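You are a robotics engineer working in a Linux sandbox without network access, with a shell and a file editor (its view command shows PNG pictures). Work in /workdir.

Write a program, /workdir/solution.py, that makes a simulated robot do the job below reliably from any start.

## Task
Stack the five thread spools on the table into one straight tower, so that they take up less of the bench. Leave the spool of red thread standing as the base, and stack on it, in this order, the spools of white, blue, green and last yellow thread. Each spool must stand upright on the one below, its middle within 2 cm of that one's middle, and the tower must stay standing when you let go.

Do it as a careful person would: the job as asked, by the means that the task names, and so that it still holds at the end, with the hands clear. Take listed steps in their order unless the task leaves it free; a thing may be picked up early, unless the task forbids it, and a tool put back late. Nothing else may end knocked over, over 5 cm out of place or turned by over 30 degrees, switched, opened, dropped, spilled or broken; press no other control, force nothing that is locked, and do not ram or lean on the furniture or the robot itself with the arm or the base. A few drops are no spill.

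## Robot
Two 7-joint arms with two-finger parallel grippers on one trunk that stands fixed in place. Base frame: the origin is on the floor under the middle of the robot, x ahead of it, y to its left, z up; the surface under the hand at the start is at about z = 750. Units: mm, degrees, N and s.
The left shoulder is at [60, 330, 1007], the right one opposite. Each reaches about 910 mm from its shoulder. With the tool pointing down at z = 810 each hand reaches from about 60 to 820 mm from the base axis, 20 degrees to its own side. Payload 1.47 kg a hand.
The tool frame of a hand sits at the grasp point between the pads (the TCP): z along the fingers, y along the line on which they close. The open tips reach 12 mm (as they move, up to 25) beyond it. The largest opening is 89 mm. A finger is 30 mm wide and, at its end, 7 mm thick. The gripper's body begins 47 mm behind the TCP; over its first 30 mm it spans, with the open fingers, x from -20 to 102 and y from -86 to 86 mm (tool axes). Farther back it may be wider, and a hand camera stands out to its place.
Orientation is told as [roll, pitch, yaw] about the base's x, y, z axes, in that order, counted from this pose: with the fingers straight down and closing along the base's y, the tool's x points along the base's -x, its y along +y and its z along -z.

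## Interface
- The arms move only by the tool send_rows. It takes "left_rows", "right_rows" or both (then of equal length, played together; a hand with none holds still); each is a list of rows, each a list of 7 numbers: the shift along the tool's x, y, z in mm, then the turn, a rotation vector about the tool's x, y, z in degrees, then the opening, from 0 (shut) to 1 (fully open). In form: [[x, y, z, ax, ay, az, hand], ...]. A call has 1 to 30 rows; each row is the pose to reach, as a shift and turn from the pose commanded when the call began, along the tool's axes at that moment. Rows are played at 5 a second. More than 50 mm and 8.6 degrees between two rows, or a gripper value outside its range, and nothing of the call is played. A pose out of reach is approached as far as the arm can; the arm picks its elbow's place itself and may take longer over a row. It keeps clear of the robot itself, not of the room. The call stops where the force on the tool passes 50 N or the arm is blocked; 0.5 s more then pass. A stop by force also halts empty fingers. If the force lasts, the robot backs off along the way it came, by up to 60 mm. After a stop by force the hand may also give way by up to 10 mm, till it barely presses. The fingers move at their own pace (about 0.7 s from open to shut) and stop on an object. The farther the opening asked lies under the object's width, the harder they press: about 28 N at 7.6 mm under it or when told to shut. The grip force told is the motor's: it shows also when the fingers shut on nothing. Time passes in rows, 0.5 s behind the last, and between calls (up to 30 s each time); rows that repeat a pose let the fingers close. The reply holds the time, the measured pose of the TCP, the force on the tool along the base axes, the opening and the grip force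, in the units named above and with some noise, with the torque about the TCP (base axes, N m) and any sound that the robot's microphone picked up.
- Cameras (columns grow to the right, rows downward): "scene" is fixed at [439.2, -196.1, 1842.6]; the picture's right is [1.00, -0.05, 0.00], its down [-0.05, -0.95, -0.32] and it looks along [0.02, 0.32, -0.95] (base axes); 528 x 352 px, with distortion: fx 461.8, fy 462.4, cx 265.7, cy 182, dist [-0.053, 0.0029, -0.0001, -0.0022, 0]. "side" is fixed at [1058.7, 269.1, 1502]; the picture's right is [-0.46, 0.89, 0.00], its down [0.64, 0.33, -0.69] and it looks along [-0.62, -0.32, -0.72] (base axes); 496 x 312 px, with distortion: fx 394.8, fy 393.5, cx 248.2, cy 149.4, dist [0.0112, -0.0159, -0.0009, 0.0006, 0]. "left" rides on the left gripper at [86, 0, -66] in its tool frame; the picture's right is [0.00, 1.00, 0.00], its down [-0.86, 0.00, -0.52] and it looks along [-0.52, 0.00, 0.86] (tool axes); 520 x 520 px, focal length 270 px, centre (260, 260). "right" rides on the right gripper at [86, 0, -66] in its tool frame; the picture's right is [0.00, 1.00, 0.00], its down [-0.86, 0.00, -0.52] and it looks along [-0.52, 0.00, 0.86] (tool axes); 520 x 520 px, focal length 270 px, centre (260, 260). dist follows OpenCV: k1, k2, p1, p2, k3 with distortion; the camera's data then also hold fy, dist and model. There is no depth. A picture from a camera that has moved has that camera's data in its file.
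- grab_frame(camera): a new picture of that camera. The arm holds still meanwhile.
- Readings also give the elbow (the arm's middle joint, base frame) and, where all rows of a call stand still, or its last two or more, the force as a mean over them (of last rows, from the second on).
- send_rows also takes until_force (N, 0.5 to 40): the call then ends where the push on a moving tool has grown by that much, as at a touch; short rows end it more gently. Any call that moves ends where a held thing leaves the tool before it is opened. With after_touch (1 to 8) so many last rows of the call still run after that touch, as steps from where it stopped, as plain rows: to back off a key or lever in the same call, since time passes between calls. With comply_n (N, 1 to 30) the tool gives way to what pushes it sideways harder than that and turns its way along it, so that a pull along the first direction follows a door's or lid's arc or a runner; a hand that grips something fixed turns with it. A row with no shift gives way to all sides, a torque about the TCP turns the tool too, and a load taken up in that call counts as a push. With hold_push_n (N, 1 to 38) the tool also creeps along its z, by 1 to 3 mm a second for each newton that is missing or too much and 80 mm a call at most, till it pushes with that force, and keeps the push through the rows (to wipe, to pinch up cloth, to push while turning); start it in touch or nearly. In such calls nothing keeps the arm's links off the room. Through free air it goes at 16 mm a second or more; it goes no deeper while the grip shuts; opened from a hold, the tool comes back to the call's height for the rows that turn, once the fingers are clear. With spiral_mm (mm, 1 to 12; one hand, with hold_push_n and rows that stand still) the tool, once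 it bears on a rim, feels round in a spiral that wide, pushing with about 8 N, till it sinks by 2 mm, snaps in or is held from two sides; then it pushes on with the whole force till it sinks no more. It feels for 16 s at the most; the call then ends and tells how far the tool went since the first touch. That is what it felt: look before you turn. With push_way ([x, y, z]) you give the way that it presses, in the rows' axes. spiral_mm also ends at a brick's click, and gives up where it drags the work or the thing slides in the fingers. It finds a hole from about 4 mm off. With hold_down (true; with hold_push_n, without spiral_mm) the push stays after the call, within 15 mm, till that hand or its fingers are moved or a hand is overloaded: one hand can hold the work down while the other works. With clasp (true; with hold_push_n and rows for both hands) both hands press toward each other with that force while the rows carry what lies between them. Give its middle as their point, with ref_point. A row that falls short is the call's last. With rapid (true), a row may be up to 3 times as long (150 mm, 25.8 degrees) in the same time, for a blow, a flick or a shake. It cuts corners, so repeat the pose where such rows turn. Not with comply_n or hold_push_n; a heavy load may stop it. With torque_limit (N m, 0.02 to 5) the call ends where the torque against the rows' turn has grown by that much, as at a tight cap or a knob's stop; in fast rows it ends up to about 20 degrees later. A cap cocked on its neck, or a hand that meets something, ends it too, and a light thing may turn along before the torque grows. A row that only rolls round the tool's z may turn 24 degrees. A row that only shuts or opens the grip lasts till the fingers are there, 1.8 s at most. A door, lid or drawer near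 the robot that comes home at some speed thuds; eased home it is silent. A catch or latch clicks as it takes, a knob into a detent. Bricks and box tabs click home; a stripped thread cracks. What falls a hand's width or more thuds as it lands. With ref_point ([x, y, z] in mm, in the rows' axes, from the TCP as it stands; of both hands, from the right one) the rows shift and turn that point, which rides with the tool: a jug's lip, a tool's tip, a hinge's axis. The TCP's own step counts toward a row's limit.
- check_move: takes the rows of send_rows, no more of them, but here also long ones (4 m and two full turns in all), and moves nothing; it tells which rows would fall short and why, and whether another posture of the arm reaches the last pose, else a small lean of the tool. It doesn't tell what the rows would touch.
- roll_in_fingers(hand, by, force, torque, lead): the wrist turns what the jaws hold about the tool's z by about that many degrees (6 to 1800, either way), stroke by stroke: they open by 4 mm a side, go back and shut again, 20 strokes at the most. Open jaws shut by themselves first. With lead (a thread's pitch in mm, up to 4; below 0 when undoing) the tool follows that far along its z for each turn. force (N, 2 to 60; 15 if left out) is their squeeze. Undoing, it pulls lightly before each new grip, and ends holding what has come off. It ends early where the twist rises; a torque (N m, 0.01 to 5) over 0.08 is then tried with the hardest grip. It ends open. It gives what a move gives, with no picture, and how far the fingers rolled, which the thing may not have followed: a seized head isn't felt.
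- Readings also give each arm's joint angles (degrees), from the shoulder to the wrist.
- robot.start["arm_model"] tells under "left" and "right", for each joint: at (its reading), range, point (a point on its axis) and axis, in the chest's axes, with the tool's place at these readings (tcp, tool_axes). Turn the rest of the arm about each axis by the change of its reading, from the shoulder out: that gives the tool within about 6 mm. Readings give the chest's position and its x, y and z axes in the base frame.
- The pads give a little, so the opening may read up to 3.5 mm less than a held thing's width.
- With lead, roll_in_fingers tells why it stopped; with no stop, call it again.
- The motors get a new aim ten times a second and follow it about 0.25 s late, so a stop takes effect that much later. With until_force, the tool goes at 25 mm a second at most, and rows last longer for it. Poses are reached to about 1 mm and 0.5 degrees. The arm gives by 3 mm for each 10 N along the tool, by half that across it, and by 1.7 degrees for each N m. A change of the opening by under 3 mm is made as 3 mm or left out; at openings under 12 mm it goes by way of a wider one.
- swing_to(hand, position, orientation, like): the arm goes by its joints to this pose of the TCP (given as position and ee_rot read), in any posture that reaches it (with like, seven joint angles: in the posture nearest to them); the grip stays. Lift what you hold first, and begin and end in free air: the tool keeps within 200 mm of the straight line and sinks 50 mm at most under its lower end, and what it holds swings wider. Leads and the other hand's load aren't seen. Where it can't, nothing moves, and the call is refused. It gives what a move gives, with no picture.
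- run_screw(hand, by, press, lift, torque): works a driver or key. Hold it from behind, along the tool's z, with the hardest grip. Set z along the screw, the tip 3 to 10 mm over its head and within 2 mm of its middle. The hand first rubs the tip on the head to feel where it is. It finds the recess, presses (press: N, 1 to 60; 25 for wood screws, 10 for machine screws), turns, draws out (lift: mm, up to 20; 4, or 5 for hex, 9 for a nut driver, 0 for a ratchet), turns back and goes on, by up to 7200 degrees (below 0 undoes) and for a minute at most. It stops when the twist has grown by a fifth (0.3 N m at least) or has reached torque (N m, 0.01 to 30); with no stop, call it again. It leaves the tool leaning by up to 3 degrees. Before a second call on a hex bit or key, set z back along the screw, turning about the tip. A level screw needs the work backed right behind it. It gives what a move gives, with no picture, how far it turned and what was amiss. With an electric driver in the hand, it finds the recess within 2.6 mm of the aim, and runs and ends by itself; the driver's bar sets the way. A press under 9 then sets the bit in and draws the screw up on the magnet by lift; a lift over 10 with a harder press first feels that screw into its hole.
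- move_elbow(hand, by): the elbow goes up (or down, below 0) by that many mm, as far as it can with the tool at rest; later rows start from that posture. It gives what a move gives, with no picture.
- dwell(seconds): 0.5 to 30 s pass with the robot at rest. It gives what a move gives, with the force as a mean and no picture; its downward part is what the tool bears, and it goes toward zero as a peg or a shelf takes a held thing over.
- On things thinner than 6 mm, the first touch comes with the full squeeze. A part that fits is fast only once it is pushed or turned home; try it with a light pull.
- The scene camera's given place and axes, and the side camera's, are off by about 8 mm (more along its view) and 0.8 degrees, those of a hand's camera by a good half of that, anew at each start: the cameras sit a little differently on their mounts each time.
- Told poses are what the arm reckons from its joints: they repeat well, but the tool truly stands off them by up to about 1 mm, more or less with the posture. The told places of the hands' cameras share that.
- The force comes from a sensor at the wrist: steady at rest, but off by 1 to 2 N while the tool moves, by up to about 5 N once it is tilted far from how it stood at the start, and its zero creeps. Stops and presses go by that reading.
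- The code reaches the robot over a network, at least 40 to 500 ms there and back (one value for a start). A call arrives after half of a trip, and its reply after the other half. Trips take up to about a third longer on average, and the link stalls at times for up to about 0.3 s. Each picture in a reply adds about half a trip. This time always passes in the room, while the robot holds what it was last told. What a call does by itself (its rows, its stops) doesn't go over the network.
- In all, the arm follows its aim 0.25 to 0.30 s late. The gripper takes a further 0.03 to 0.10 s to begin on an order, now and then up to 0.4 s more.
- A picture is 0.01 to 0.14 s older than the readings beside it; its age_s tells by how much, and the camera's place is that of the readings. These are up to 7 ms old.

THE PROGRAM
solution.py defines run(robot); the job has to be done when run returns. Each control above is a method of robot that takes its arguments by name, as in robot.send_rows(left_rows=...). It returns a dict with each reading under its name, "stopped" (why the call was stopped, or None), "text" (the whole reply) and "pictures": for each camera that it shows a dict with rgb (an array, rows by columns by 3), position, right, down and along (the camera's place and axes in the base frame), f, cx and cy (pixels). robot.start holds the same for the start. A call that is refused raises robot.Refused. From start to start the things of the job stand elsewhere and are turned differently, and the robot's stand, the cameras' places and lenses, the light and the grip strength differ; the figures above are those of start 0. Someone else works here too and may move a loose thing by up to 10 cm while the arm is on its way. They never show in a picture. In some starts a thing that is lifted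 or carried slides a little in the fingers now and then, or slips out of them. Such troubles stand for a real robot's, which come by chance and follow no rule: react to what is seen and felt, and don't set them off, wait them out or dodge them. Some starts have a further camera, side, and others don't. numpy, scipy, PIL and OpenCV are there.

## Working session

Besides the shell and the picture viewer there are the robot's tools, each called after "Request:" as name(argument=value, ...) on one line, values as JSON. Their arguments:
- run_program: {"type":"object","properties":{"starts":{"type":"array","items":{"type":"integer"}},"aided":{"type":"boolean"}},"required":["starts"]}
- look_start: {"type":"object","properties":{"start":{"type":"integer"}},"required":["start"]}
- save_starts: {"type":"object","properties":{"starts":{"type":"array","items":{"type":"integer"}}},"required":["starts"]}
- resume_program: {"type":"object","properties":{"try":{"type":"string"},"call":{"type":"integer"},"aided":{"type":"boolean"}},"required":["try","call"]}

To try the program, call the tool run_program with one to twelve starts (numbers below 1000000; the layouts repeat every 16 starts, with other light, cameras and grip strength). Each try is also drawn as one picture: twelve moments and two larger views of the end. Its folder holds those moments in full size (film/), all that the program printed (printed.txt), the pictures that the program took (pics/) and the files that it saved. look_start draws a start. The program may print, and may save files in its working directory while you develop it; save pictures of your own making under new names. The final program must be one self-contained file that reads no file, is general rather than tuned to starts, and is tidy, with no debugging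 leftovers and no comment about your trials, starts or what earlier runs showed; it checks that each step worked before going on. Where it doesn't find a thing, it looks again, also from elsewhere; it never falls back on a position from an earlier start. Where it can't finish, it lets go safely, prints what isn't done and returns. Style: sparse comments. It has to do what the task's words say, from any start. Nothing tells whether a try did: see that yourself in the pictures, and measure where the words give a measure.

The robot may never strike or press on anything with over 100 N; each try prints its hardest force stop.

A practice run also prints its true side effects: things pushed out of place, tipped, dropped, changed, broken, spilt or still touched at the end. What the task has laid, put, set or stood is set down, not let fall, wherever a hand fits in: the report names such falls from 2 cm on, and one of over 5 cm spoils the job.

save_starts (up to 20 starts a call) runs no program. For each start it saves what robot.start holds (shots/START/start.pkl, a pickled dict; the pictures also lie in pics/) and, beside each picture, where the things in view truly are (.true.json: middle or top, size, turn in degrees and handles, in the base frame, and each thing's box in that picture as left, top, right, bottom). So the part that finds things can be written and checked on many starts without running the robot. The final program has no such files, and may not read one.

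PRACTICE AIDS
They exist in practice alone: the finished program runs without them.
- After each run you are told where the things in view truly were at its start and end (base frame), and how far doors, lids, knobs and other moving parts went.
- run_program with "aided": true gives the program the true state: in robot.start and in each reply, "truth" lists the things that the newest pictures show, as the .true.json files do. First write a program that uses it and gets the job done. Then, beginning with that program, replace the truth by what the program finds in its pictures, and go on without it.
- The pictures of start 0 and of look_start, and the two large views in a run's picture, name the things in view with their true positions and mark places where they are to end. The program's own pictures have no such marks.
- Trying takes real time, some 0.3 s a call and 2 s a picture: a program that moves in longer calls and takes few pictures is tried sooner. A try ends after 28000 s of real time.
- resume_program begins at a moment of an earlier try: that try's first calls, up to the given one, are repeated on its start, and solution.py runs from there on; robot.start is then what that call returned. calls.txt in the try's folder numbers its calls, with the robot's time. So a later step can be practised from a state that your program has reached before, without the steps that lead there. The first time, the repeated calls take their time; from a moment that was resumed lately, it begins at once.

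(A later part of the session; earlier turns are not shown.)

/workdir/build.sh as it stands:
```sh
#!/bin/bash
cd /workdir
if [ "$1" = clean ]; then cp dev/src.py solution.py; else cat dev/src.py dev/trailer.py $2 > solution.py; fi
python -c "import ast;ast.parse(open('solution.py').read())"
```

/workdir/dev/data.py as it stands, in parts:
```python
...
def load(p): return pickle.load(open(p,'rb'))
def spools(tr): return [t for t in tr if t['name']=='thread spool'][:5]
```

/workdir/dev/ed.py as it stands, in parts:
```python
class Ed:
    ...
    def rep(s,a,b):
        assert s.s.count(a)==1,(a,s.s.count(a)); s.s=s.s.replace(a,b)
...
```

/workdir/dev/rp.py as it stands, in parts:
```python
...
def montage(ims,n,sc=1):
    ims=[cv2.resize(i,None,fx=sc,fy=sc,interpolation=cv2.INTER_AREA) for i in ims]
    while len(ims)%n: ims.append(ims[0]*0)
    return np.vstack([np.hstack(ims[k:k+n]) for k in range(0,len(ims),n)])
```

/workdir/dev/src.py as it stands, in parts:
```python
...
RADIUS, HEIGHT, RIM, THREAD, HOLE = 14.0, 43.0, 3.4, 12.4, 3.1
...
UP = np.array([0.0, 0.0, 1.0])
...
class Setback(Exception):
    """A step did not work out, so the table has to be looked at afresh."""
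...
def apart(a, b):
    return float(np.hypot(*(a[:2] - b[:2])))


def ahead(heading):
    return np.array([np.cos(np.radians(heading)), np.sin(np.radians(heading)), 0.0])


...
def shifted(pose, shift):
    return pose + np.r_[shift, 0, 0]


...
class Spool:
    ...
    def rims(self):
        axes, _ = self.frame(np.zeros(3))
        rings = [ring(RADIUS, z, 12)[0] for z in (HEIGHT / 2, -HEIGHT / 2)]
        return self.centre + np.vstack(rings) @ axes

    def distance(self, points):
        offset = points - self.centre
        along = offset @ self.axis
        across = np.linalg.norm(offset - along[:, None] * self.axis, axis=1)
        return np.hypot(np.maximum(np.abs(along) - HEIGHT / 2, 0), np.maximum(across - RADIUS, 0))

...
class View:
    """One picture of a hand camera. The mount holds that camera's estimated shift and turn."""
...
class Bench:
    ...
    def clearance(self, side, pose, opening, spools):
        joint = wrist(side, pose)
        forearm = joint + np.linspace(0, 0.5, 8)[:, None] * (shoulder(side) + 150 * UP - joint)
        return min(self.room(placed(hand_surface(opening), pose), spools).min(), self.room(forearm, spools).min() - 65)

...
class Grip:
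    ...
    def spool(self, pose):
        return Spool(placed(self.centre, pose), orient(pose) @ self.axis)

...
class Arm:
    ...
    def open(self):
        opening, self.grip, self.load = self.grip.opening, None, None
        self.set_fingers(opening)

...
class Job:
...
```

```bash
cd /workdir; sed -n 800,1200p dev/src.py; cat dev/trailer.py; cat dev/drop.py; cat dev/ed.py
```

```text
        sign, out = SIDES[self.side], outward(self.side, pose)
        angles = Rotation.from_matrix(orient(pose) @ FLIP).as_euler("xyz", degrees=True)
        like = np.array([-sign * out, 20, 0, 100, 0, 60 - pose[4], sign * (pose[3] - out)])
        try:
            self.reply = self.robot.swing_to(hand=self.side, position=pose[:3].tolist(),
                                             orientation=angles.tolist(), like=like.tolist())
        except self.robot.Refused:
            return False
        self.pose, self.parked = pose, False
        if self.reply["stopped"] or np.linalg.norm(self.reading("position") - pose[:3]) > 5:
            self.sync()
            return False
        return True

    def can_follow(self, goals):
        path = interpolate(self.pose, goals, 250, 45)
        return f"{self.side} hand would fall short" not in self.robot.check_move(**self.rows(path))

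    def move(self, *goals, step=30, feel=None):
        """Go through these poses; with feel (N), returns whether a touch ended the move."""
        path = interpolate(self.pose, goals, step) + [goals[-1]]
        for first in range(0, len(path), 30):
            part = path[first:first + 30]
            self.reply = self.robot.send_rows(**self.rows(part), **({"until_force": feel} if feel else {}))
            self.pose, stopped = part[-1], self.reply["stopped"]
            short = first + 30 >= len(path) and np.linalg.norm(self.reading("position") - self.pose[:3]) > 4
            if stopped or short:
                self.sync()
            if self.grip and (not self.holds() or "left the tool" in str(stopped)):
                self.grip = self.load = None
                raise Setback("the spool slipped out of the fingers")
            if stopped and feel:
                return True
            if stopped or short:
                raise Setback(f"the {self.side} arm did not get where it was sent")
        return False

    def set_fingers(self, opening):
        self.opening = opening
        self.reply = self.robot.send_rows(**self.rows([self.pose] * 3))

    def open(self):
        opening, self.grip, self.load = self.grip.opening, None, None
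        self.set_fingers(opening)

    def look(self):
        picture = self.robot.grab_frame(camera=self.side)["pictures"][self.side]
        boxes = finger_boxes(float(self.reading("opening")))
        return View(picture, self.mount, [placed(np.array(list(product(*box))), self.pose) for box in boxes])


class Job:
    def __init__(self, robot):
        self.bench = Bench()
        self.planner = Planner(self.bench)
        self.arms = {side: Arm(robot, side, self.bench.mounts[side]) for side in SIDES}

    def rise(self, arm):
        if arm.pose[2] < self.bench.cruise() - 5:
            arm.move(*climb(arm.side, arm.pose, self.bench.cruise()))

    def park(self, arm):
        if not arm.parked:
            self.rise(arm)
            arm.parked = arm.swing(mirrored(PARK, arm.side))

    def take_turn(self, side):
        for arm in self.arms.values():
            if arm.side != side:
                self.park(arm)
        self.rise(self.arms[side])
        return self.arms[side]

    def survey(self, thorough):
        views, z = [], self.bench.cruise()
        for poses in SURVEYS:
            for side in sorted(SIDES, key=lambda side: self.arms[side].parked):
                arm = self.take_turn(side)
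                if arm.opening != FULL_OPENING:
                    arm.set_fingers(FULL_OPENING)
                for pose in poses:
                    if arm.swing(within_reach(side, at_height(mirrored(pose, side), max(pose[2], z)))):
                        views.append(arm.look())
            if (poses is SURVEYS[-1] or not thorough) and self.bench.read(views):
                break
        if len(views) < 3:
            raise Stuck("the hands cannot get a view of the table")
        self.bench.map_obstacles(views)
        for spool in self.bench.others():
            if not spool.standing:
                self.find_head(spool)

    def find_head(self, spool):
        for side, pose in self.planner.viewpoints(spool):
            if spool.faith > 2:
                return
            way_up = self.planner.way_up(side, pose, 44, self.bench.others())
            if way_up and self.take_turn(side).swing(way_up[-1]):
                arm = self.arms[side]
                arm.set_fingers(44)
                arm.move(*way_up[::-1], pose)
                self.bench.observe(arm.look(), spool)

    def approach(self, moves):
        """Bring a hand over the spool of the first move that the arm can carry out."""
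        for move in moves:
            side, others = move.side, self.bench.others(move.spool)
            way_up = self.planner.way_up(side, move.grasp, move.grip.opening, others)
            delivery = way_up and self.planner.delivery(side, move.grasp, move.grip, move.foot, move.support, others)
            if not delivery:
                continue
            arm, (path, release) = self.take_turn(side), delivery
            if arm.swing(way_up[-1]) and arm.can_follow([move.grasp, *path, release, shifted(release, LIFT * UP)]):
                return move
            self.planner.troubles.append((side, move.grasp))
        raise Stuck("the next spool cannot be reached without risk")

    def pick(self, move):
        """Take hold of the spool; returns False if a close look shows it to be the other way round."""
        bench, arm, spool = self.bench, self.arms[move.side], move.spool
        names, axis = dict(bench.spools), spool.axis
        arm.set_fingers(move.grip.opening)
        view = arm.look()
        bench.observe(view, spool)
        if any(bench.gone(s, view, bench.others(s)) for s in bench.exposed()):
            raise Setback("a spool is no longer where it was")

        above = shifted(move.grasp, LIFT * UP)
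        arm.move(*climb(arm.side, above, bench.cruise())[::-1], above)
        centre = bench.observe(arm.look(), spool)
        bench.name(bench.others())
        if centre is None or bench.spools != names:
            raise Setback("the spool is not the one expected under the hand")
        if spool.axis @ axis < 0:
            return False
        grasp = move.grasp.copy()
        if not spool.standing:
            grasp[3] += wrapped(bearing(spool.axis) - bearing(axis))
        grasp[:3] = centre - orient(grasp) @ move.grip.centre
        arm.move(shifted(grasp, LIFT * UP))
        if arm.move(grasp, step=5, feel=5) and arm.pose[2] > grasp[2] + 3:
            raise Setback("the fingers met something on the way down")
        seen = bench.observe(arm.look(), spool)
        if seen is None or apart(seen, centre) > 5:
            raise Setback("the spool is not between the fingers")

        arm.set_fingers(0)
        arm.grip, arm.load = move.grip.holding(Spool(seen, spool.axis), arm.pose), spool
        if not arm.holds():
            arm.open()
            raise Setback("the fingers did not close on the spool")
        return True

    def follow_slide(self, arm, view):
        """Update the grip if the view shows that the spool has moved in the fingers."""
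        axes, held = orient(arm.pose), arm.grip.spool(arm.pose)
        kept, held = view.fit(held, 1, 0, view.axes)
        score, seen = view.fit(Spool(held.centre - 10 * UP, held.axis), 28, 40, axes.T[[2, 0, 1]])
        if score > max(KEPT, kept + 0.12):
            swung = np.degrees(np.arcsin(np.cross(held.axis, seen.axis) @ axes[:, 1]))
            arm.grip = replace(arm.grip.holding(seen, arm.pose), tilt=arm.grip.tilt - swung)

    def put(self, arm, foot, support=None):
        bench, spool = self.bench, arm.load
        others = bench.others(spool)
        delivery = self.planner.delivery(arm.side, arm.pose, arm.grip, foot, support, others)
        if not delivery:
            raise Setback("there is no clear way to carry the spool")
        path, release = delivery
        arm.move(*path, step=22)
        view = arm.look()
        self.follow_slide(arm, view)
        if support:
            centre = bench.observe(view, support)
            if centre is None:
                raise Setback("the top of the tower is not where it was")
            lean = (bench.tower() or [support])[0].centre - centre
            foot = centre + support.rise + np.clip(lean / 2, -1.5, 1.5) * [1, 1, 0]

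        self.lower(arm, foot, release[3], [s for s in others if apart(s.centre, foot) > RADIUS])
        left = arm.grip.spool(arm.pose)
        axis = unit(left.axis * (UP if left.standing else 1 - UP))
        left = Spool(foot + left.rise, axis, spool.hues, faith=min(spool.faith, 4))
        bench.spools = {name: left if s is spool else s for name, s in bench.spools.items()}
        arm.open()
        arm.move(within_reach(arm.side, shifted(arm.pose, LIFT * UP)), step=14)
        if bench.observe(arm.look(), left, 12) is None:
            raise Setback("the spool did not stay where it was put")

    def lower(self, arm, foot, heading, others):
        """Bring the held spool down by touch, till it is seen to rest squarely on its place."""
        for lift in (HOVER, 12, 12, 12):
            goal = arm.grip.pose(foot, heading)
            if spare_reach(arm.side, goal) < -6 or self.bench.clearance(arm.side, goal, arm.grip.opening, others) < 1:
                raise Setback("the spool sits badly in the fingers")
            arm.move(shifted(goal, lift * UP), step=8)
            touched = arm.move(shifted(goal, -6 * UP), step=1.35, feel=2.5)
            view = arm.look()
            self.follow_slide(arm, view)
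            held = arm.grip.spool(arm.pose)
            score, seen = view.fit(Spool(np.r_[held.centre[:2], (foot + held.rise)[2]], held.axis), 10)
            if touched and score > KEPT:
                if apart(seen.centre, foot) < 3 and abs(arm.grip.tilt - arm.pose[4]) < 6:
                    return
                arm.grip = arm.grip.holding(seen, arm.pose)
            arm.move(shifted(arm.pose, 12 * UP), step=5)
        raise Setback("the spool did not come to rest on its place")

    def let_go(self, arm):
        """Set a spool that is still held down on the table."""
        for spot in self.bench.free_spots(arm.load) if arm.grip else ():
            with suppress(Setback):
                self.put(arm, spot)
            if not arm.grip:
                return
        if arm.grip:
            arm.move(at_height(arm.pose, TABLE + 20), step=3, feel=2.5)
            arm.open()

    def step(self):
        """Carry one spool, or check the finished tower; returns whether the job is done."""
        tower = self.bench.tower()
        if len(tower) == len(ORDER):
            arm = next(arm for arm in self.arms.values() if not arm.parked)
            self.rise(arm)
            if self.bench.observe(arm.look(), tower[-1]) is None and len(tower[-1].sightings) < 3:
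                raise Setback("the finished tower could not be confirmed")
            return len(self.bench.tower()) == len(ORDER)
        move = self.approach(self.planner.next_moves())
        if self.pick(move):
            self.put(self.arms[move.side], move.foot, move.support)
        return False

    def stack(self):
        known = thorough = False
        for _ in range(30):
            try:
                for arm in self.arms.values():
                    self.let_go(arm)
                if not known:
                    self.survey(thorough)
                    known = True
                if self.step():
                    return
                thorough = False
            except Setback as setback:
                print(f"Looking again: {setback}.")
                self.planner.troubles += [(arm.side, arm.pose) for arm in self.arms.values()]
                known = False
            except Stuck as doubt:
                if thorough:
                    raise
                print(f"Looking more closely: {doubt}.")
                known, thorough = False, True
        raise Stuck("too many steps went wrong")

    def finish(self):
        for arm in self.arms.values():
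            for action in (self.let_go, self.park):
                try:
                    action(arm)
                except (Setback, arm.robot.Refused) as trouble:
                    print(f"While clearing the {arm.side} hand: {trouble}.")


def run(robot):
    job = Job(robot)
    try:
        job.stack()
        print("The tower stands: " + ", ".join(ORDER) + ".")
    except (Stuck, Setback, robot.Refused) as reason:
        print(f"Not done, because {reason}. Not stacked: " + ", ".join(ORDER[len(job.bench.tower()):]) + ".")
    finally:
        job.finish()


import pickle as _pickle, time as _time
_run = run


class _Tap:
    def __init__(self, robot):
        self._r, self.start, self.Refused, self.log = robot, robot.start, robot.Refused, []

    def __getattr__(self, name):
        def call(**kw):
            try:
                out = getattr(self._r, name)(**kw)
            except self.Refused as e:
                self.log.append((name, kw, str(e), True)); print("   refused", name, e)
                raise
            self.log.append((name, kw, out, False))
            if isinstance(out, dict) and out.get("stopped"):
                "as much as was asked" in out["stopped"] or print("   stop", len(self.log), str(out["stopped"])[:90])
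            return out
        return call


def _trace(cls, name, show):
    f = getattr(cls, name)
    def g(self, *a, **k):
        out = f(self, *a, **k)
        print(show(self, out, *a, **k))
        return out
    setattr(cls, name, g)


def _nm(b, s):
    return [n for n, x in b.spools.items() if x is s]


def _debug():
    np.set_printoptions(precision=1, suppress=True, linewidth=200)
    _trace(Bench, "read", lambda b, o, v: f"read {len(v)} {o} " + " ".join(f"{n}{s.centre}{'' if s.standing else 'LY%d' % bearing(s.axis)}x{len(s.sightings)}f{s.faith:.0f}{'' if s.axis[2] > -.5 else 'INV'}" for n, s in b.spools.items()))
    _trace(Job, "approach", lambda j, m, ms: f"{_nm(j.bench, m.spool)} {m.side} m{m.merit:.0f} {m.grasp} t{m.grip.tilt} -> {m.foot} {'' if m.support else 'ASIDE'}")
    _trace(Job, "find_head", lambda j, o, s: f"   head {bearing(s.axis):.0f} faith {s.faith:.1f}")



def run(robot):
    _debug()
    tap = _Tap(robot)
    try:
        _run(tap)
    finally:
        _pickle.dump({"start": robot.start, "log": tap.log}, open("tap.pkl", "wb"))


_put, _dropped = Job.put, []


def _put_drop(self, arm, foot, support=None):
    rng = np.random.default_rng(int(abs(arm.robot.start["left_position"][0]) * 10))
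    when = int(rng.integers(1, 4))
    if not _dropped and support and support.level + 1 >= when:
        _dropped.append(1)
        p = shifted(arm.pose, 18 * UP)
        arm.move(p)
        p = p.copy(); p[4] += 62 if p[4] < 15 else -62
        q = p.copy(); q[3] += rng.uniform(-60, 60)
        try:
            arm.move(shifted(within_reach(arm.side, p), 6 * UP), shifted(within_reach(arm.side, q), 6 * UP))
        except Setback:
            pass
        arm.grip = arm.load = None
        arm.set_fingers(44)
        arm.robot.dwell(seconds=2)
        raise Setback("TEST DROP")
    return _put(self, arm, foot, support)


Job.put = _put_drop
class Ed:
    def __enter__(s): s.s=open('/workdir/dev/src.py').read(); return s
    def __exit__(s,t,*a):
        if t is None: open('/workdir/dev/src.py','w').write(s.s)
    def rep(s,a,b):
        assert s.s.count(a)==1,(a,s.s.count(a)); s.s=s.s.replace(a,b)
    def between(s,a,b,new):
        i=s.s.index(a); j=s.s.index(b,i); s.s=s.s[:i]+new+s.s[j:]
```

```bash
cd /workdir; python - <<'E'
import sys; sys.path.insert(0,'dev')
from ed import Ed
with Ed() as e:
    e.rep("for z in (HEIGHT / 2, -HEIGHT / 2)]\n        return self.centre + np.vstack(rings)", "for z in (HEIGHT / 2, 0, -HEIGHT / 2)]\n        return self.centre + np.vstack(rings)")
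    e.rep('''    def route(self, side, start, end, grip, others):
''','''    def way_out(self, side, start, grip, others):
        """Where to ease a spool to before lifting it, so that it does not catch on one beside it."""
        def gap(pose):
            return min((other.distance(grip.spool(pose).rims()).min() for other in beside), default=np.inf)

        if gap_free:
            return start

    def route(self, side, start, end, grip, others):
''')
    e.rep('''        if gap_free:
            return start
''','''        beside = [other for other in others if other.level == grip.spool(start).level]
        steps = [shifted(start, 2 * UP + 7 * ahead(angle)) for angle in range(0, 360, 30) if gap(start) < 5]
        return max([start] + [step for step in steps if self.bench.clearance(side, step, 28, others) > 2], key=gap)
''')
    e.rep('''        path = merit > -np.inf and self.route(side, start, hover, grip, others)
        return (path, release) if path else None
''','''        start = self.way_out(side, start, grip, others)
        path = merit > -np.inf and self.route(side, start, hover, grip, others)
        return ([start, *path], release) if path else None
''')
E
cat > dev/flip.py <<'E'


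_lie = {"on": None}
_survey0, _head0, _put0 = Job.survey, View.head, Job.put


def _survey_flip(self, thorough):
    _survey0(self, thorough)
    if _lie["on"] is None:
        _lie.update(on=True, bench=self.bench)
        s = self.bench.spools["white"]
        s.axis, s.faith = -s.axis, 4


def _head_flip(self, spool):
    v = _head0(self, spool)
    w = _lie["on"] and _lie["bench"].spools.get("white")
    return -v if w and apart(w.centre, spool.centre) < 25 else v


def _put_flip(self, arm, foot, support=None):
    _put0(self, arm, foot, support)
    if _lie["on"] and self.bench.spools["white"].upright:
        _lie["on"] = False
        raise Setback("TEST: white is now on its head")


Job.survey, View.head, Job.put = _survey_flip, _head_flip, _put_flip
E
./build.sh debug dev/flip.py; ls runs | tail -12
```

```text
010_start3
010_start4
010_start6
010_start7
011_start100
011_start101
011_start105
011_start106
011_start108
011_start109
011_start110
011_start111
```

Request:
run_program(starts=[0,3,8,11], aided=true)

```text
start 0: the program ran to its end; ended at 421 s after 233 calls; force stops 0; side effects: none; picture: runs/012_start0/film.png
truly, at the start (base frame, mm): thread spool middle [639.0, -46.0, 771.0], turned -36.0 degrees; thread spool middle [609.0, 79.0, 771.0], turned 7.0 degrees; thread spool middle [476.0, 263.0, 771.0], turned 77.0 degrees; thread spool middle [638.0, 246.0, 771.0], turned -2.0 degrees; thread spool middle [679.0, 89.0, 771.0], turned -174.0 degrees; old coin cell middle [714.0, -578.0, 753.0], turned 110.0 degrees; read button middle [759.0, -538.0, 774.0], slid to -0.0 (shut 0.0, open 2.0); new coin cell middle [711.0, -452.0, 753.0], turned -50.0 degrees; reader switch middle [759.0, -480.0, 777.0], slid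 to 0.0 (shut 0.0, open 12.0); brass wool tin middle [765.0, -735.0, 765.0], turned -90.0 degrees; tester button middle [750.0, -393.0, 774.0], slid to -0.0 (shut 0.0, open 2.0); tip thermometer middle [820.0, -635.0, 762.0], turned -90.0 degrees; sensor reader middle [825.0, -510.0, 762.0], turned -90.0 degrees; bare sensor board middle [722.0, -347.0, 753.0], turned -95.0 degrees; cell tester middle [800.0, -385.0, 764.0], turned -90.0 degrees; spares box lid middle [820.0, 376.0, 898.0], turned to -0.0 degrees (shut 0.0, open 150.0)
truly, at the end (base frame, mm): thread spool middle [608.0, 78.0, 814.0], turned -179.0 degrees; thread spool middle [609.0, 79.0, 771.0], turned 7.0 degrees; thread spool middle [609.0, 77.0, 857.0], turned 61.0 degrees; thread spool middle [609.0, 77.0, 900.0], turned -19.0 degrees; thread spool middle [608.0, 77.0, 943.0], turned -72.0 degrees
truly, parts that move: read button slides from 0 (shut) to 2 (open) mm: -0 at the start, -0 to -0 on the way, -0 at the end; reader switch slides from 0 (shut) to 12 (open) mm: 0 at the start, 0 to 0 on the way, 0 at the end; tester button slides from 0 (shut) to 2 (open) mm: -0 at the start, -0 to -0 on the way, -0 at the end; spares box lid turns from 0 (shut) to 150 (open) degrees: -0 at the start, -0 to -0 on the way, -0 at the end; zip bag flap turns from 0 (shut) to 120 (open) degrees: -0 at the start, -0 to -0 on the way, -0 at the end; valve nut turns from 0 (shut) to 720 (open) degrees: 0 at the start, 0 to 0 on the way, 0 at the end; zip bag flap turns from 0 (shut) to 120 (open) degrees: -0 at the start, -0 to -0 on the way, -0 at the end; zip bag flap turns from 0 (shut) to 120 (open) degrees: -0 at the start, -0 to -0 on the way, -0 at the end
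read 10 True red[607.5  78.7 771.5]x9f22 yellow[677.2  88.7 771.5]x9f20 white[637.5 -46.1 771.5]x9f22 green[636.3 245.7 771.5]x6f10 blue[474.7 262.2 771.5]x5f7
['white'] right m25 [622.  -53.7 789.5  26.2  60. ] t-30 -> [595. -70. 750.] ASIDE
['white'] right m26 [579.  -65.9 778.  -19.   60. ] t-30 -> [595. -70. 750.] ASIDE
Looking again: TEST: white is now on its head.
read 10 True red[607.6  78.6 771.5]x9f22 yellow[677.2  88.7 771.5]x9f20 white[594.9 -70.9 771.5]x9f5INV green[636.3 245.6 771.5]x6f10 blue[474.5 262.  771.5]x5f7
['white'] right m20 [579.4 -78.4 789.5  25.8  60. ] t-30 -> [595. -75. 750.] ASIDE
['white'] right m26 [578.8 -63.6 781.3 128.5 -30. ] t60 -> [665. -60. 750.] ASIDE
['white'] right m30 [664.  -59.3 784.   24.1   0. ] t0 -> [607.6  78.7 793. ] 
Looking again: the spool is not the one expected under the hand.
read 10 True white[ 596.4 -130.   771.5]x9f18 yellow[677.2  88.9 771.5]x9f20 red[607.5  78.8 771.5]x9f22 green[636.4 245.6 771.5]x6f10 blue[474.7 262.2 771.5]x5f7
['white'] left m30 [ 596.4 -130.   784.   -40.6    0. ] t0 -> [607.5  78.8 793. ] 
['blue'] left m30 [474.7 262.3 784.   -9.3   0. ] t0 -> [607.   78.3 836. ] 
['green'] left m30 [636.2 245.6 784.   -8.3   0. ] t0 -> [606.7  77.2 879. ] 
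['yellow'] left m20 [ 677.2   88.7  784.  -126.4   20. ] t20 -> [607.   76.8 922. ] 
The tower stands: red, white, blue, green, yellow.

start 3: the program ran to its end; ended at 504 s after 236 calls; force stops 0; side effects: none; picture: runs/012_start3/film.png
truly, at the start (base frame, mm): thread spool middle [662.0, -170.0, 771.0], turned 152.0 degrees; thread spool middle [745.0, -21.0, 771.0], turned -160.0 degrees; thread spool middle [462.0, 109.0, 771.0], turned -99.0 degrees; thread spool middle [568.0, -55.0, 771.0], turned -104.0 degrees; thread spool middle [627.0, -101.0, 771.0], turned 44.0 degrees; bare sensor board middle [722.0, -397.0, 753.0], turned -95.0 degrees; spares box lid middle [820.0, 326.0, 898.0], turned to -0.0 degrees (shut 0.0, open 150.0)
truly, at the end (base frame, mm): thread spool middle [745.0, -22.0, 814.0], turned 30.0 degrees; thread spool middle [745.0, -21.0, 771.0], turned -160.0 degrees; thread spool middle [744.0, -20.0, 857.0], turned -97.0 degrees; thread spool middle [745.0, -20.0, 900.0], turned -94.0 degrees; thread spool middle [745.0, -20.0, 943.0], turned 47.0 degrees
truly, parts that move: spares box lid turns from 0 (shut) to 150 (open) degrees: -0 at the start, -0 to -0 on the way, -0 at the end; zip bag flap turns from 0 (shut) to 120 (open) degrees: -0 at the start, -0 to -0 on the way, -0 at the end; valve nut turns from 0 (shut) to 720 (open) degrees: 0 at the start, 0 to 0 on the way, 0 at the end; zip bag flap turns from 0 (shut) to 120 (open) degrees: -0 at the start, -0 to -0 on the way, -0 at the end; zip bag flap turns from 0 (shut) to 120 (open) degrees: -0 at the start, -0 to -0 on the way, -0 at the end; tester button slides from 0 (shut) to 2 (open) mm: -0 at the start, -0 to -0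 on the way, -0 at the end; reader switch slides from 0 (shut) to 12 (open) mm: 0 at the start, 0 to 0 on the way, 0 at the end; zip bag flap turns from 0 (shut) to 120 (open) degrees: -0 at the start, -0 to -0 on the way, -0 at the end
read 10 True green[568.5 -54.6 771.5]x10f23 yellow[ 627.3 -100.6  771.5]x9f20 red[744.5 -20.3 771.5]x9f15 blue[462.6 108.6 771.5]x9f11 white[ 662.3 -169.3  771.5]x6f11
['white'] left m23 [ 646.1 -175.3  789.5   20.3   60. ] t-30 -> [535.  40. 750.] ASIDE
['white'] left m15 [ 516.6   36.   781.3 -166.2  -30. ] t60 -> [650.  95. 750.] ASIDE
Looking again: TEST: white is now on its head.
read 10 True green[568.6 -54.9 771.5]x10f23 yellow[ 627.4 -100.8  771.5]x9f20 red[744.6 -20.6 771.5]x8f15 blue[462.5 108.4 771.5]x8f12 white[649.6  94.2 771.5]x8f5INV
['white'] left m25 [638.9 107.8 789.5 -51.8  60. ] t-30 -> [535.  40. 750.] ASIDE
['white'] left m14 [ 517.5   33.9  781.3 -166.6  -30. ] t60 -> [650.  95. 750.] ASIDE
['white'] left m25 [650.7  93.8 784.  -21.8  20. ] t20 -> [744.8 -21.  793. ] 
   stop 133 stopped in row 5 (left hand): the held thing left the tool; the commanded pose is now the 
Looking again: the spool slipped out of the fingers.
read 10 True green[568.6 -55.1 771.5]x10f23 yellow[ 627.5 -100.8  771.5]x9f20 blue[462.4 108.1 771.5]x9f12 red[744.5 -20.6 771.5]x8f15 white[651.3  93.6 771.5]x8f9
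['white'] right m25 [651.3  93.6 784.   35.6  20. ] t20 -> [744.5 -20.6 793. ] 
['blue'] left m25 [462.5 108.2 784.  -28.9  20. ] t20 -> [745.5 -21.7 836. ] 
['green'] left m25 [568.6 -55.1 784.  -37.1  20. ] t20 -> [745.7 -21.2 879. ] 
['yellow'] right m25 [ 627.2 -101.   784.    22.    20. ] t20 -> [744.5 -20.5 922. ] 
The tower stands: red, white, blue, green, yellow.

start 8: the program ran to its end; ended at 737 s after 369 calls; force stops 0; side effects: spool b tipped; boxed spool tipped; spool b is still touched; picture: runs/012_start8/film.png
truly, at the start (base frame, mm): thread spool middle [539.0, -156.0, 771.0], turned 115.0 degrees; thread spool middle [635.0, -176.0, 771.0], turned -79.0 degrees; thread spool middle [802.0, -79.0, 771.0], turned 71.0 degrees; thread spool middle [616.0, 21.0, 771.0], turned -105.0 degrees; thread spool middle [585.0, -36.0, 771.0], turned -114.0 degrees; spares box lid middle [820.0, 326.0, 898.0], turned to -0.0 degrees (shut 0.0, open 150.0)
truly, at the end (base frame, mm): thread spool middle [383.0, 374.0, 1058.0], turned 38.0 degrees; thread spool middle [635.0, -176.0, 771.0], turned -79.0 degrees; thread spool middle [802.0, -79.0, 771.0], turned 71.0 degrees; thread spool middle [589.0, 6.0, 764.0], turned -60.0 degrees; thread spool middle [585.0, -36.0, 771.0], turned -114.0 degrees
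truly, parts that move: spares box lid turns from 0 (shut) to 150 (open) degrees: -0 at the start, -0 to -0 on the way, -0 at the end; zip bag flap turns from 0 (shut) to 120 (open) degrees: -0 at the start, -0 to -0 on the way, -0 at the end; valve nut turns from 0 (shut) to 720 (open) degrees: 0 at the start, 0 to 0 on the way, 0 at the end; zip bag flap turns from 0 (shut) to 120 (open) degrees: -0 at the start, -0 to -0 on the way, -0 at the end; zip bag flap turns from 0 (shut) to 120 (open) degrees: -0 at the start, -0 to -0 on the way, -0 at the end; tester button slides from 0 (shut) to 2 (open) mm: -0 at the start, -0 to -0 on the way, -0 at the end; reader switch slides from 0 (shut) to 12 (open) mm: 0 at the start, 0 to 0 on the way, 0 at the end; zip bag flap turns from 0 (shut) to 120 (open) degrees: -0 at the start, -0 to -0 on the way, -0 at the end
read 10 True yellow[585.3 -35.2 771.5]x10f24 green[616.2  21.6 771.5]x9f22 red[ 635.3 -174.8  771.5]x6f14 blue[801.5 -77.9 771.5]x7f8 white[ 539.5 -155.3  771.5]x7f13
['white'] right m16 [ 539.5 -155.3  784.    20.     0. ] t0 -> [700. -35. 750.] ASIDE
   stop 33 stopped in row 5 (right hand): the held thing left the tool; the commanded pose is now the
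Looking again: the spool slipped out of the fingers.
read 10 True yellow[585.3 -35.1 771.5]x10f24 green[616.3  21.7 771.5]x9f22 blue[801.3 -77.9 771.5]x7f9 red[ 635.1 -174.8  771.5]x6f14 white[ 539.  -154.8  771.5]x7f13INV
['white'] left m16 [ 539.  -154.8  784.   -45.3    0. ] t0 -> [665. 110. 750.] ASIDE
['white'] left m16 [665.2 110.7 784.  -19.9   0. ] t0 -> [665. 110. 750.] ASIDE
['white'] left m16 [664.8 111.2 784.  -19.9   0. ] t0 -> [665. 110. 750.] ASIDE
['white'] left m16 [665.8 111.7 784.  -19.8   0. ] t0 -> [665. 110. 750.] ASIDE
['white'] left m16 [665.5 111.5 784.  -19.8   0. ] t0 -> [665. 110. 750.] ASIDE
['white'] left m16 [665.  111.  784.  -19.9   0. ] t0 -> [665. 110. 750.] ASIDE
['white'] left m16 [665.  111.2 784.  -19.9   0. ] t0 -> [665. 110. 750.] ASIDE
Looking again: the spool slipped out of the fingers.
read 10 True yellow[585.2 -35.5 771.5]x10f24 blue[801.1 -78.  771.5]x7f8 red[ 635.1 -175.   771.5]x6f14 green[589.5   6.  764. ]LY28x10f0 white[642.8 -62.6 764. ]LY102x9f0
   head -149 faith 2.2
   head 102 faith 3.1
['white'] right m13 [642.7 -62.2 777.   12.    0. ] t0 -> [690.   0. 750.] ASIDE
['white'] left m13 [689.9   3.  777.   -2.4   0. ] t0 -> [690.   0. 750.] ASIDE
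Looking again: the fingers did not close on the spool.
read 10 False yellow[585.3 -35.2 771.5]x10f24 blue[801.3 -78.  771.5]x7f8 red[ 635.2 -174.9  771.5]x6f14 green[589.3   6.3 764. ]LY28x10f0
read 16 False yellow[585.3 -35.2 771.5]x14f32 red[ 635.  -174.9  771.5]x11f22 blue[801.3 -78.1 771.5]x11f12 green[589.6   6.2 764. ]LY28x13f0
read 22 False yellow[585.3 -35.3 771.5]x18f43 red[ 635.1 -174.9  771.5]x15f30 blue[801.3 -78.1 771.5]x14f16 green[589.4   6.3 764. ]LY28x17f0
   head -149 faith 4.6
Looking more closely: the white spool is nowhere to be seen.
read 22 False yellow[585.2 -35.4 771.5]x18f43 red[ 634.9 -175.1  771.5]x15f30 blue[801.2 -78.1 771.5]x14f16 green[589.4   6.2 764. ]LY22x17f0
   head -148 faith 2.8
Not done, because the white spool is nowhere to be seen. Not stacked: white, blue, green, yellow.

start 11: the program ran to its end; ended at 1057 s after 467 calls; force stops 0; side effects: none; picture: runs/012_start11/film.png
truly, at the start (base frame, mm): thread spool middle [617.0, -126.0, 771.0], turned 143.0 degrees; thread spool middle [691.0, 103.0, 771.0], turned -8.0 degrees; thread spool middle [765.0, -39.0, 771.0], turned 95.0 degrees; thread spool middle [587.0, 170.0, 771.0], turned -120.0 degrees; thread spool middle [729.0, 23.0, 771.0], turned 51.0 degrees; spares box lid middle [820.0, 326.0, 898.0], turned to -0.0 degrees (shut 0.0, open 150.0); spares box middle [822.0, 334.0, 825.0], turned -21.0 degrees; empty sensor housing middle [840.0, 137.0, 763.0], turned -55.0 degrees; valve nut middle [852.0, 141.0, 764.0], turned to 0.0 degrees (shut 0.0, open 720.0); zip bag flap middle [826.0, 94.0, 752.0], turned to -0.0 degrees (shut 0.0, open 120.0); zip bag middle [837.0, 80.0, 753.0], turned -90.0 degrees; new coin cell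 middle [849.0, 65.0, 753.0], turned 28.0 degrees; old coin cell middle [800.0, -6.0, 753.0], turned -77.0 degrees; old coin cell middle [896.0, 137.0, 755.0], turned -83.0 degrees; sensor board middle [806.0, -31.0, 753.0], turned -77.0 degrees; sensor board middle [899.0, 112.0, 755.0], turned -83.0 degrees
truly, at the end (base frame, mm): thread spool middle [691.0, 103.0, 814.0], turned 171.0 degrees; thread spool middle [691.0, 103.0, 771.0], turned -8.0 degrees; thread spool middle [692.0, 103.0, 857.0], turned 62.0 degrees; thread spool middle [692.0, 102.0, 900.0], turned -138.0 degrees; thread spool middle [692.0, 103.0, 943.0], turned 28.0 degrees
truly, parts that move: spares box lid turns from 0 (shut) to 150 (open) degrees: -0 at the start, -0 to -0 on the way, -0 at the end; valve nut turns from 0 (shut) to 720 (open) degrees: 0 at the start, 0 to 0 on the way, 0 at the end; zip bag flap turns from 0 (shut) to 120 (open) degrees: -0 at the start, -0 to -0 on the way, -0 at the end; zip bag flap turns from 0 (shut) to 120 (open) degrees: -0 at the start, -0 to -0 on the way, -0 at the end; zip bag flap turns from 0 (shut) to 120 (open) degrees: -0 at the start, -0 to -0 on the way, -0 at the end; tester button slides from 0 (shut) to 2 (open) mm: -0 at the start, -0 to -0 on the way, -0 at the end; reader switch slides from 0 (shut) to 12 (open) mm: 0 at the start, 0 to 0 on the way, 0 at the end; zip bag flap turns from 0 (shut) to 120 (open) degrees: -0 at the start, -0 to -0 on the way, -0 at the end
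  -32.6   0. ] t0 -> [689.9 102.5 793. ] 
   stop 181 stopped in row 8 (left hand): the held thing left the tool; the commanded pose is now the 
Looking again: the spool slipped out of the fingers.
read 10 True white[627.5 -19.1 771.5]x10f19 red[690.  102.4 771.5]x8f17 yellow[728.1  22.7 771.5]x9f18 green[586.6 169.4 771.5]x7f16 blue[763.6 -39.1 771.5]x7f11
['white'] left m30 [627.5 -19.1 784.  -31.6   0. ] t0 -> [690.  102.4 793. ] 
   stop 216 stopped in row 7 (left hand): the held thing left the tool; the commanded pose is now the 
Looking again: the spool slipped out of the fingers.
read 10 True red[690.  102.6 771.5]x8f17 yellow[728.1  22.8 771.5]x9f17 green[586.6 169.6 771.5]x7f16 blue[763.7 -39.  771.5]x7f11 white[636.1  31.8 764. ]LY78x10f0
   head 80 faith 3.1
['white'] left m18 [639.1  49.5 781.3  80.  -30. ] t60 -> [620. -30. 750.] ASIDE
   stop 256 stopped in row 5 (left hand): the held thing left the tool; the commanded pose is now the 
Looking again: the spool slipped out of the fingers.
read 10 True yellow[728.1  22.7 771.5]x9f19 red[690.1 102.5 771.5]x8f18 green[586.5 169.5 771.5]x7f16 blue[763.7 -39.2 771.5]x7f11 white[646.   95.5 764. ]LY83x8f0
   head 83 faith 2.9
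['white'] right m9 [636.   96.5 780.7  -7.   20. ] t20 -> [620. -30. 750.] ASIDE
   stop 297 stopped in row 17 (right hand): the held thing left the tool; the commanded pose is now th
Looking again: the spool slipped out of the fingers.
read 10 True red[690.1 102.4 771.5]x8f17 yellow[728.1  22.7 771.5]x9f19 green[586.5 169.4 771.5]x7f16 blue[763.8 -39.1 771.5]x7f11 white[621.8 -28.2 764. ]LY-3x10f0
   head 175 faith 2.7
['white'] right m26 [604.  -26.5 778.   -5.   60. ] t-30 -> [570.   5. 750.] ASIDE
   stop 338 stopped in row 4 (right hand): the held thing left the tool; the commanded pose is now the
Looking again: the spool slipped out of the fingers.
read 10 True red[690.1 102.4 771.5]x8f17 yellow[728.2  22.6 771.5]x9f19 green[586.6 169.3 771.5]x7f16 blue[763.9 -39.2 771.5]x7f11 white[619.9 -31.9 764. ]LY-2x9f0
   head 176 faith 2.7
['white'] left m25 [602.1 -30.5 778.   -4.   60. ] t-30 -> [570.   5. 750.] ASIDE
['white'] left m30 [568.3   3.8 784.  -32.7   0. ] t0 -> [690.1 102.2 793. ] 
['blue'] right m21 [763.7 -39.3 784.   67.4  20. ] t20 -> [690.4 102.5 836. ] 
['green'] left m29 [586.5 169.3 784.   -2.    0. ] t0 -> [691.1 102.3 879. ] 
['yellow'] right m21 [728.2  22.5 784.   57.8  30. ] t30 -> [691.1 101.1 922. ] 
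The tower stands: red, white, blue, green, yellow.
```

```bash
cd /workdir; cat dev/rp.py; python - <<'E'
import pickle,numpy as np
np.set_printoptions(precision=1,suppress=True,linewidth=200)
d=pickle.load(open('runs/012_start8/tap.pkl','rb'))
for i,(n,kw,o,ref) in enumerate(d['log']):
    if 148<i<178 or 212<i<262:
        if ref or not isinstance(o,dict): print(i+1,n); continue
        if n=='grab_frame': 
            print(i+1,'grab',kw['camera']); continue
        s=kw.get('hand') or ('left' if 'left_rows' in kw else 'right')
        r=kw.get(s+'_rows')
        print(i+1,n[:5],s,len(r) if r else '',round(r[-1][6]*89) if r else '',np.array(o[s+'_position']),np.array(o[s+'_ee_rot']),o[s+'_opening'],o[s+'_finger_force'],str(o['stopped'])[:50] if o['stopped'] else '')
E
```

```text
import sys,time,pickle; sys.path[:0]=['/workdir/dev','/workdir']
import src; from src import *
np.set_printoptions(precision=1,suppress=True,linewidth=200)
class End(BaseException): pass
class Replay:
    class Refused(Exception): pass
    def __init__(s,run,stop=10**9):
        d=pickle.load(open(f'/workdir/runs/{run}/tap.pkl','rb')); s.start,s.log,s.i,s.stop=d['start'],d['log'],0,stop
    def __getattr__(s,name):
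        def call(**kw):
            if s.i>=min(len(s.log),s.stop) or s.log[s.i][0]!=name: raise End
            n,k,out,ref=s.log[s.i]; s.i+=1
            if ref: raise s.Refused(out)
            return out
        return call
def replay(run,stop=10**9):
    r=Replay(run,stop); j=Job(r)
    try: j.stack()
    except End: print('end at',r.i)
    except Stuck as e: print('stuck',e)
    return j,r
def views(run,bench):
    """all pictures of a run as (call index, side, pose, opening, View), with swing flag"""
    r=Replay(run); arms={s:Arm(r,s,bench.mounts[s]) for s in SIDES}; out=[]; last=None
    for i,(n,k,o,ref) in enumerate(r.log):
        if ref or n=='check_move': continue
        if n=='grab_frame':
            a=arms[k['camera']]; r.i=i; v=a.look(); v.i,v.side,v.pose,v.last=i,a.side,a.pose.copy(),last; out.append(v)
        else:
            for a in arms.values(): a.reply=o; a.sync()
        last=n
    return out
def surveys(V):
    S=[];cur=[]
    for v in V:
        if v.last=='swing_to': cur.append(v)
        elif cur: S.append(cur); cur=[]
    if cur: S.append(cur)
    return S
def heightmap(b,sc=4):
    h=((b.space<0).sum(2)*5).astype(float); im=cv2.applyColorMap(np.clip(h*255/220,0,255).astype(np.uint8),cv2.COLORMAP_TURBO); im[h==0]=255
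    im=cv2.resize(im,None,fx=sc,fy=sc,interpolation=cv2.INTER_NEAREST)
    for n,s in b.spools.items():
        c=((s.centre-b.CORNER)/5+.5)*sc; cv2.circle(im,(int(c[1]),int(c[0])),int(2.8*sc),(0,0,0),2); cv2.putText(im,n[0],(int(c[1])-4,int(c[0])+4),0,.5,(0,0,0),1)
    for x in range(200,1150,100): cv2.putText(im,str(x),(0,int((x-200)/5*sc)),0,.4,(0,0,0),1)
    for y in range(-600,600,100): cv2.putText(im,str(y),(int((y+600)/5*sc),12),0,.4,(0,0,0),1)
    return im
def montage(ims,n,sc=1):
    ims=[cv2.resize(i,None,fx=sc,fy=sc,interpolation=cv2.INTER_AREA) for i in ims]
    while len(ims)%n: ims.append(ims[0]*0)
    return np.vstack([np.hstack(ims[k:k+n]) for k in range(0,len(ims),n)])
150 grab left
151 send_ left 9 44 [ 664.7  110.2 1000.5] [  0.1   0.1 160. ] 44.0 0.0 
152 swing left   [ 664.8  110.3 1000. ] [  0.1   0.  160. ] 44.0 0.2 Traceback (most recent call last):
  File "<stdin>", line 11, in <module>
KeyError: 'left_position'
```

View /workdir/runs/012_start8/film.png

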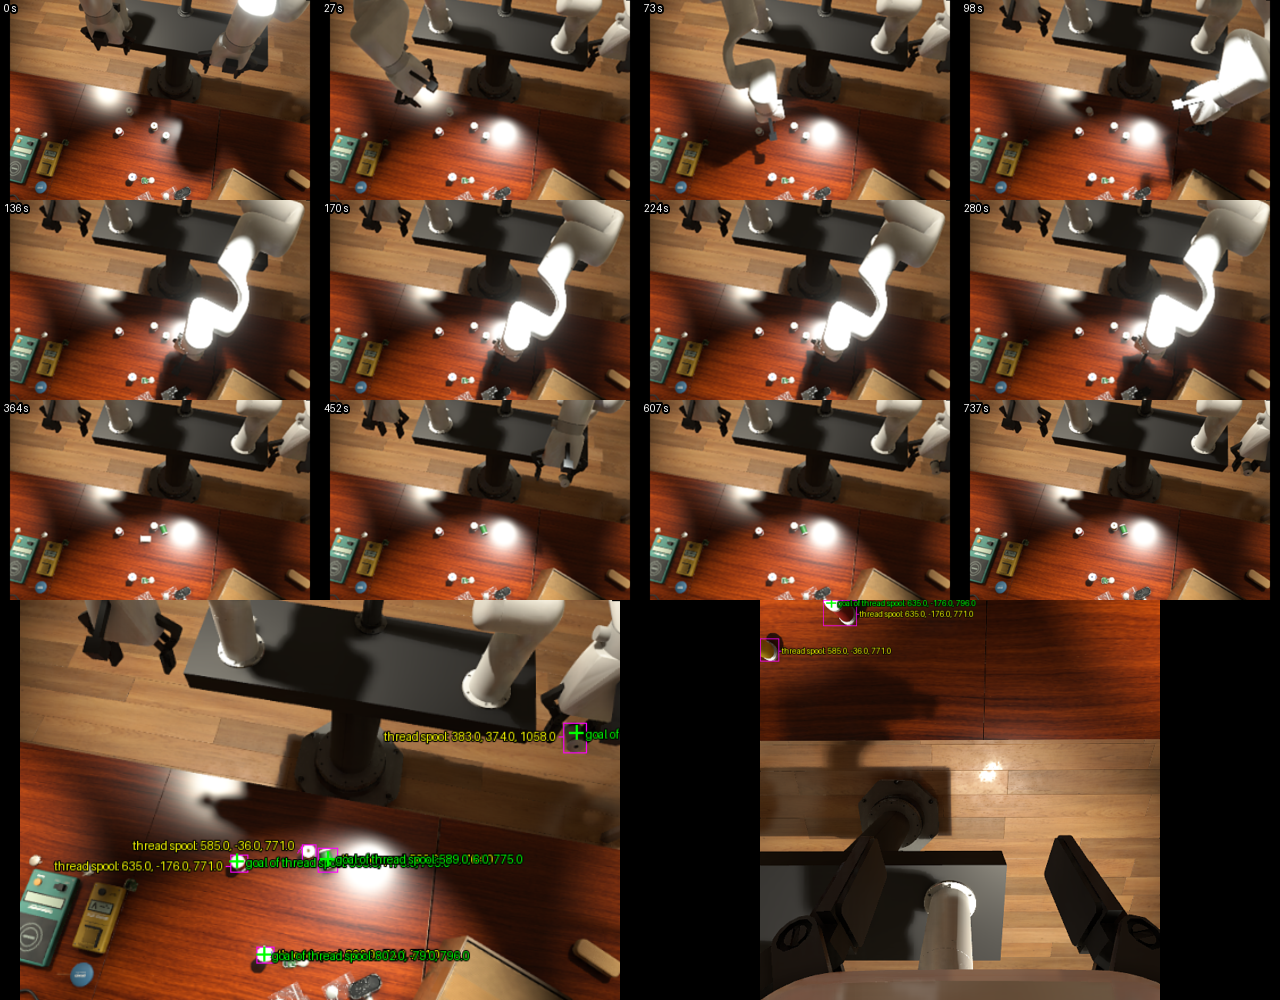

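```bash
cd /workdir; cat > dev/lg.py <<'E'
import pickle,sys,numpy as np
np.set_printoptions(precision=1,suppress=True,linewidth=200)
d=pickle.load(open(f'/workdir/runs/{sys.argv[1]}/tap.pkl','rb'))
rng=[tuple(map(int,a.split('-'))) for a in sys.argv[2:]]
for i,(n,kw,o,ref) in enumerate(d['log']):
    if any(a<=i+1<=b for a,b in rng):
        if ref or n=='check_move': print(i+1,n); continue
        if n=='grab_frame': print(i+1,'grab',kw['camera']); continue
        s=kw.get('hand') or ('left' if 'left_rows' in kw else 'right')
        r=kw.get(s+'_rows')
        print(i+1,n[:5],s[0],f"{o['time_s']:.0f}s",len(r) if r else '',round(r[-1][6]*89) if r else '',np.array(o[s+'_position']),np.array(o[s+'_ee_rot']).round(),o[s+'_opening'],o[s+'_finger_force'],str(o['stopped'])[:60] if o['stopped'] else '')
E
python - <<'E'
import pickle
d=pickle.load(open('/workdir/runs/012_start8/tap.pkl','rb'))
print([(i+1,n[:2]) for i,(n,kw,o,ref) in enumerate(d['log']) if n=='check_move'])
E
python dev/lg.py 012_start8 168-186
```

```text
[(24, 'ch'), (58, 'ch'), (77, 'ch'), (96, 'ch'), (115, 'ch'), (134, 'ch'), (153, 'ch'), (172, 'ch'), (223, 'ch'), (243, 'ch')]
168 send_ l 280s 5 44 [664.6 110.1 839.2] [  0.   0. 160.] 43.5 0.0 
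169 grab left
170 send_ l 283s 9 44 [ 664.7  110.4 1000.2] [  0.   0. 160.] 44.0 0.1 
171 swing l 284s   [664.9 111.5 999.9] [  0.   0. 160.] 44.0 0.1 
172 check_move
173 send_ l 285s 3 44 [ 664.8  111.4 1000. ] [  0.   0. 160.] 44.0 0.0 
174 grab left
175 send_ l 288s 9 44 [665.  111.2 839. ] [  0.   0. 160.] 44.0 0.0 
176 grab left
177 send_ l 289s 2 44 [665.  111.3 839.3] [  0.   0. 160.] 44.0 0.1 
178 send_ l 292s 12 44 [665.2 111.2 783.9] [  0.   0. 160.] 43.5 0.0 
179 grab left
180 send_ l 294s 3 0 [665.2 111.1 784.2] [  0.   0. 160.] 27.2 27.5 
181 send_ l 296s 5 0 [665.1 109.1 817.9] [  0.   0. 160.] 4.3 25.8 
182 send_ l 300s 9 0 [ 665.2  110.3 1000.5] [  0.   0. 160.] 4.3 25.5 
183 send_ l 301s 3 89 [ 665.2  110.1 1000. ] [  0.   0. 160.] 88.8 0.0 
184 swing l 304s   [ 449.7  199.7 1050.1] [  0.  35. 180.] 88.8 0.1 
185 grab left
186 swing l 307s   [ 560.7  200.  1010. ] [  0.  20. 110.] 88.8 0.1 
```

```bash
cd /workdir; python dev/lg.py 012_start8 222-260; python - <<'E'
import sys; sys.path.insert(0,'dev')
from rp import *
d=pickle.load(open('runs/012_start8/tap.pkl','rb'))
ims=[]
for i,(n,kw,o,ref) in enumerate(d['log']):
    if n=='grab_frame' and 226<i<262 and (i<256 or kw['camera']=='left'):
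        im=o['pictures'][kw['camera']]['rgb'].copy(); cv2.putText(im,str(i+1),(5,30),0,1,(0,255,0),2); ims.append(im)
cv2.imwrite('m1.png',montage(ims[:12],4,.6)[...,::-1])
E
```

```text
222 swing r 399s   [642.8 -62.9 999.7] [  -0.    0. -168.] 88.8 0.1 
223 check_move
224 send_ r 401s 3 56 [642.5 -62.3 999.9] [  -0.    0. -168.] 56.0 0.0 
225 grab right
226 send_ r 404s 9 56 [642.3 -62.  831.4] [  -0.    0. -168.] 56.0 0.0 
227 grab right
228 send_ r 405s 2 56 [642.3 -62.  831.8] [  -0.    0. -170.] 56.0 0.0 
229 send_ r 408s 12 56 [642.3 -61.8 777.2] [  -0.    0. -170.] 56.0 0.0 
230 grab right
231 send_ r 410s 3 0 [642.5 -61.7 777.5] [  -0.    0. -170.] 42.8 27.8 
232 send_ r 414s 15 0 [690.3   0.5 808.9] [  0.   0. -92.] 42.8 28.4 
233 grab right
234 send_ r 415s 1 0 [690.3   0.4 809. ] [  0.   0. -92.] 42.8 28.0 
235 send_ r 421s 30 0 [689.6   0.6 777.4] [  0.   0. -92.] 42.8 27.4 stopped in row 26 (right hand): the force on the tool change
236 grab right
237 send_ r 423s 3 56 [689.5   0.6 777.4] [  0.   0. -92.] 56.0 0.1 
238 send_ r 424s 5 56 [690.1   0.5 832.1] [  0.   0. -92.] 56.0 0.0 
239 grab right
240 send_ r 428s 9 56 [650.2 -20.8 999.9] [  0.   0. -92.] 56.0 0.1 
241 swing r 430s   [ 379.8 -360.3 1069.5] [  -0.   15. -180.] 56.0 0.0 
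242 swing l 434s   [654.4  20.8 999.8] [  0.   0. 178.] 43.5 0.0 
243 check_move
244 send_ l 435s 3 40 [654.5  21.2 999.7] [  0.   0. 178.] 39.6 0.1 
245 grab left
246 send_ l 438s 9 40 [690.3   2.8 831.9] [  0.   0. 178.] 39.6 0.1 
247 grab left
248 send_ l 439s 2 40 [688.3   3.9 831.9] [  0.   0. 178.] 39.6 0.1 
249 send_ l 442s 12 40 [688.6   3.9 777.3] [  0.   0. 178.] 39.6 0.0 
250 grab left
251 send_ l 444s 3 0 [688.6   3.9 777.4] [  0.   0. 178.] 16.4 27.8 
252 send_ l 445s 3 40 [688.5   3.8 776.4] [  0.   0. 178.] 40.0 0.0 
253 send_ l 448s 9 40 [ 653.1   21.8 1000.1] [  0.   0. 178.] 40.0 0.0 
254 send_ l 450s 3 89 [653.2  21.8 999.6] [  0.   0. 178.] 88.3 0.0 
255 swing l 452s   [ 449.9  200.1 1049.6] [  0.  35. 180.] 88.3 0.2 
256 grab left
257 swing l 456s   [ 559.9  200.1 1010. ] [  0.  20. 110.] 88.3 0.1 
258 grab left
259 swing l 459s   [ 639.9   40.  1039.8] [  0.  35. 170.] 88.3 0.2 
260 grab left
```

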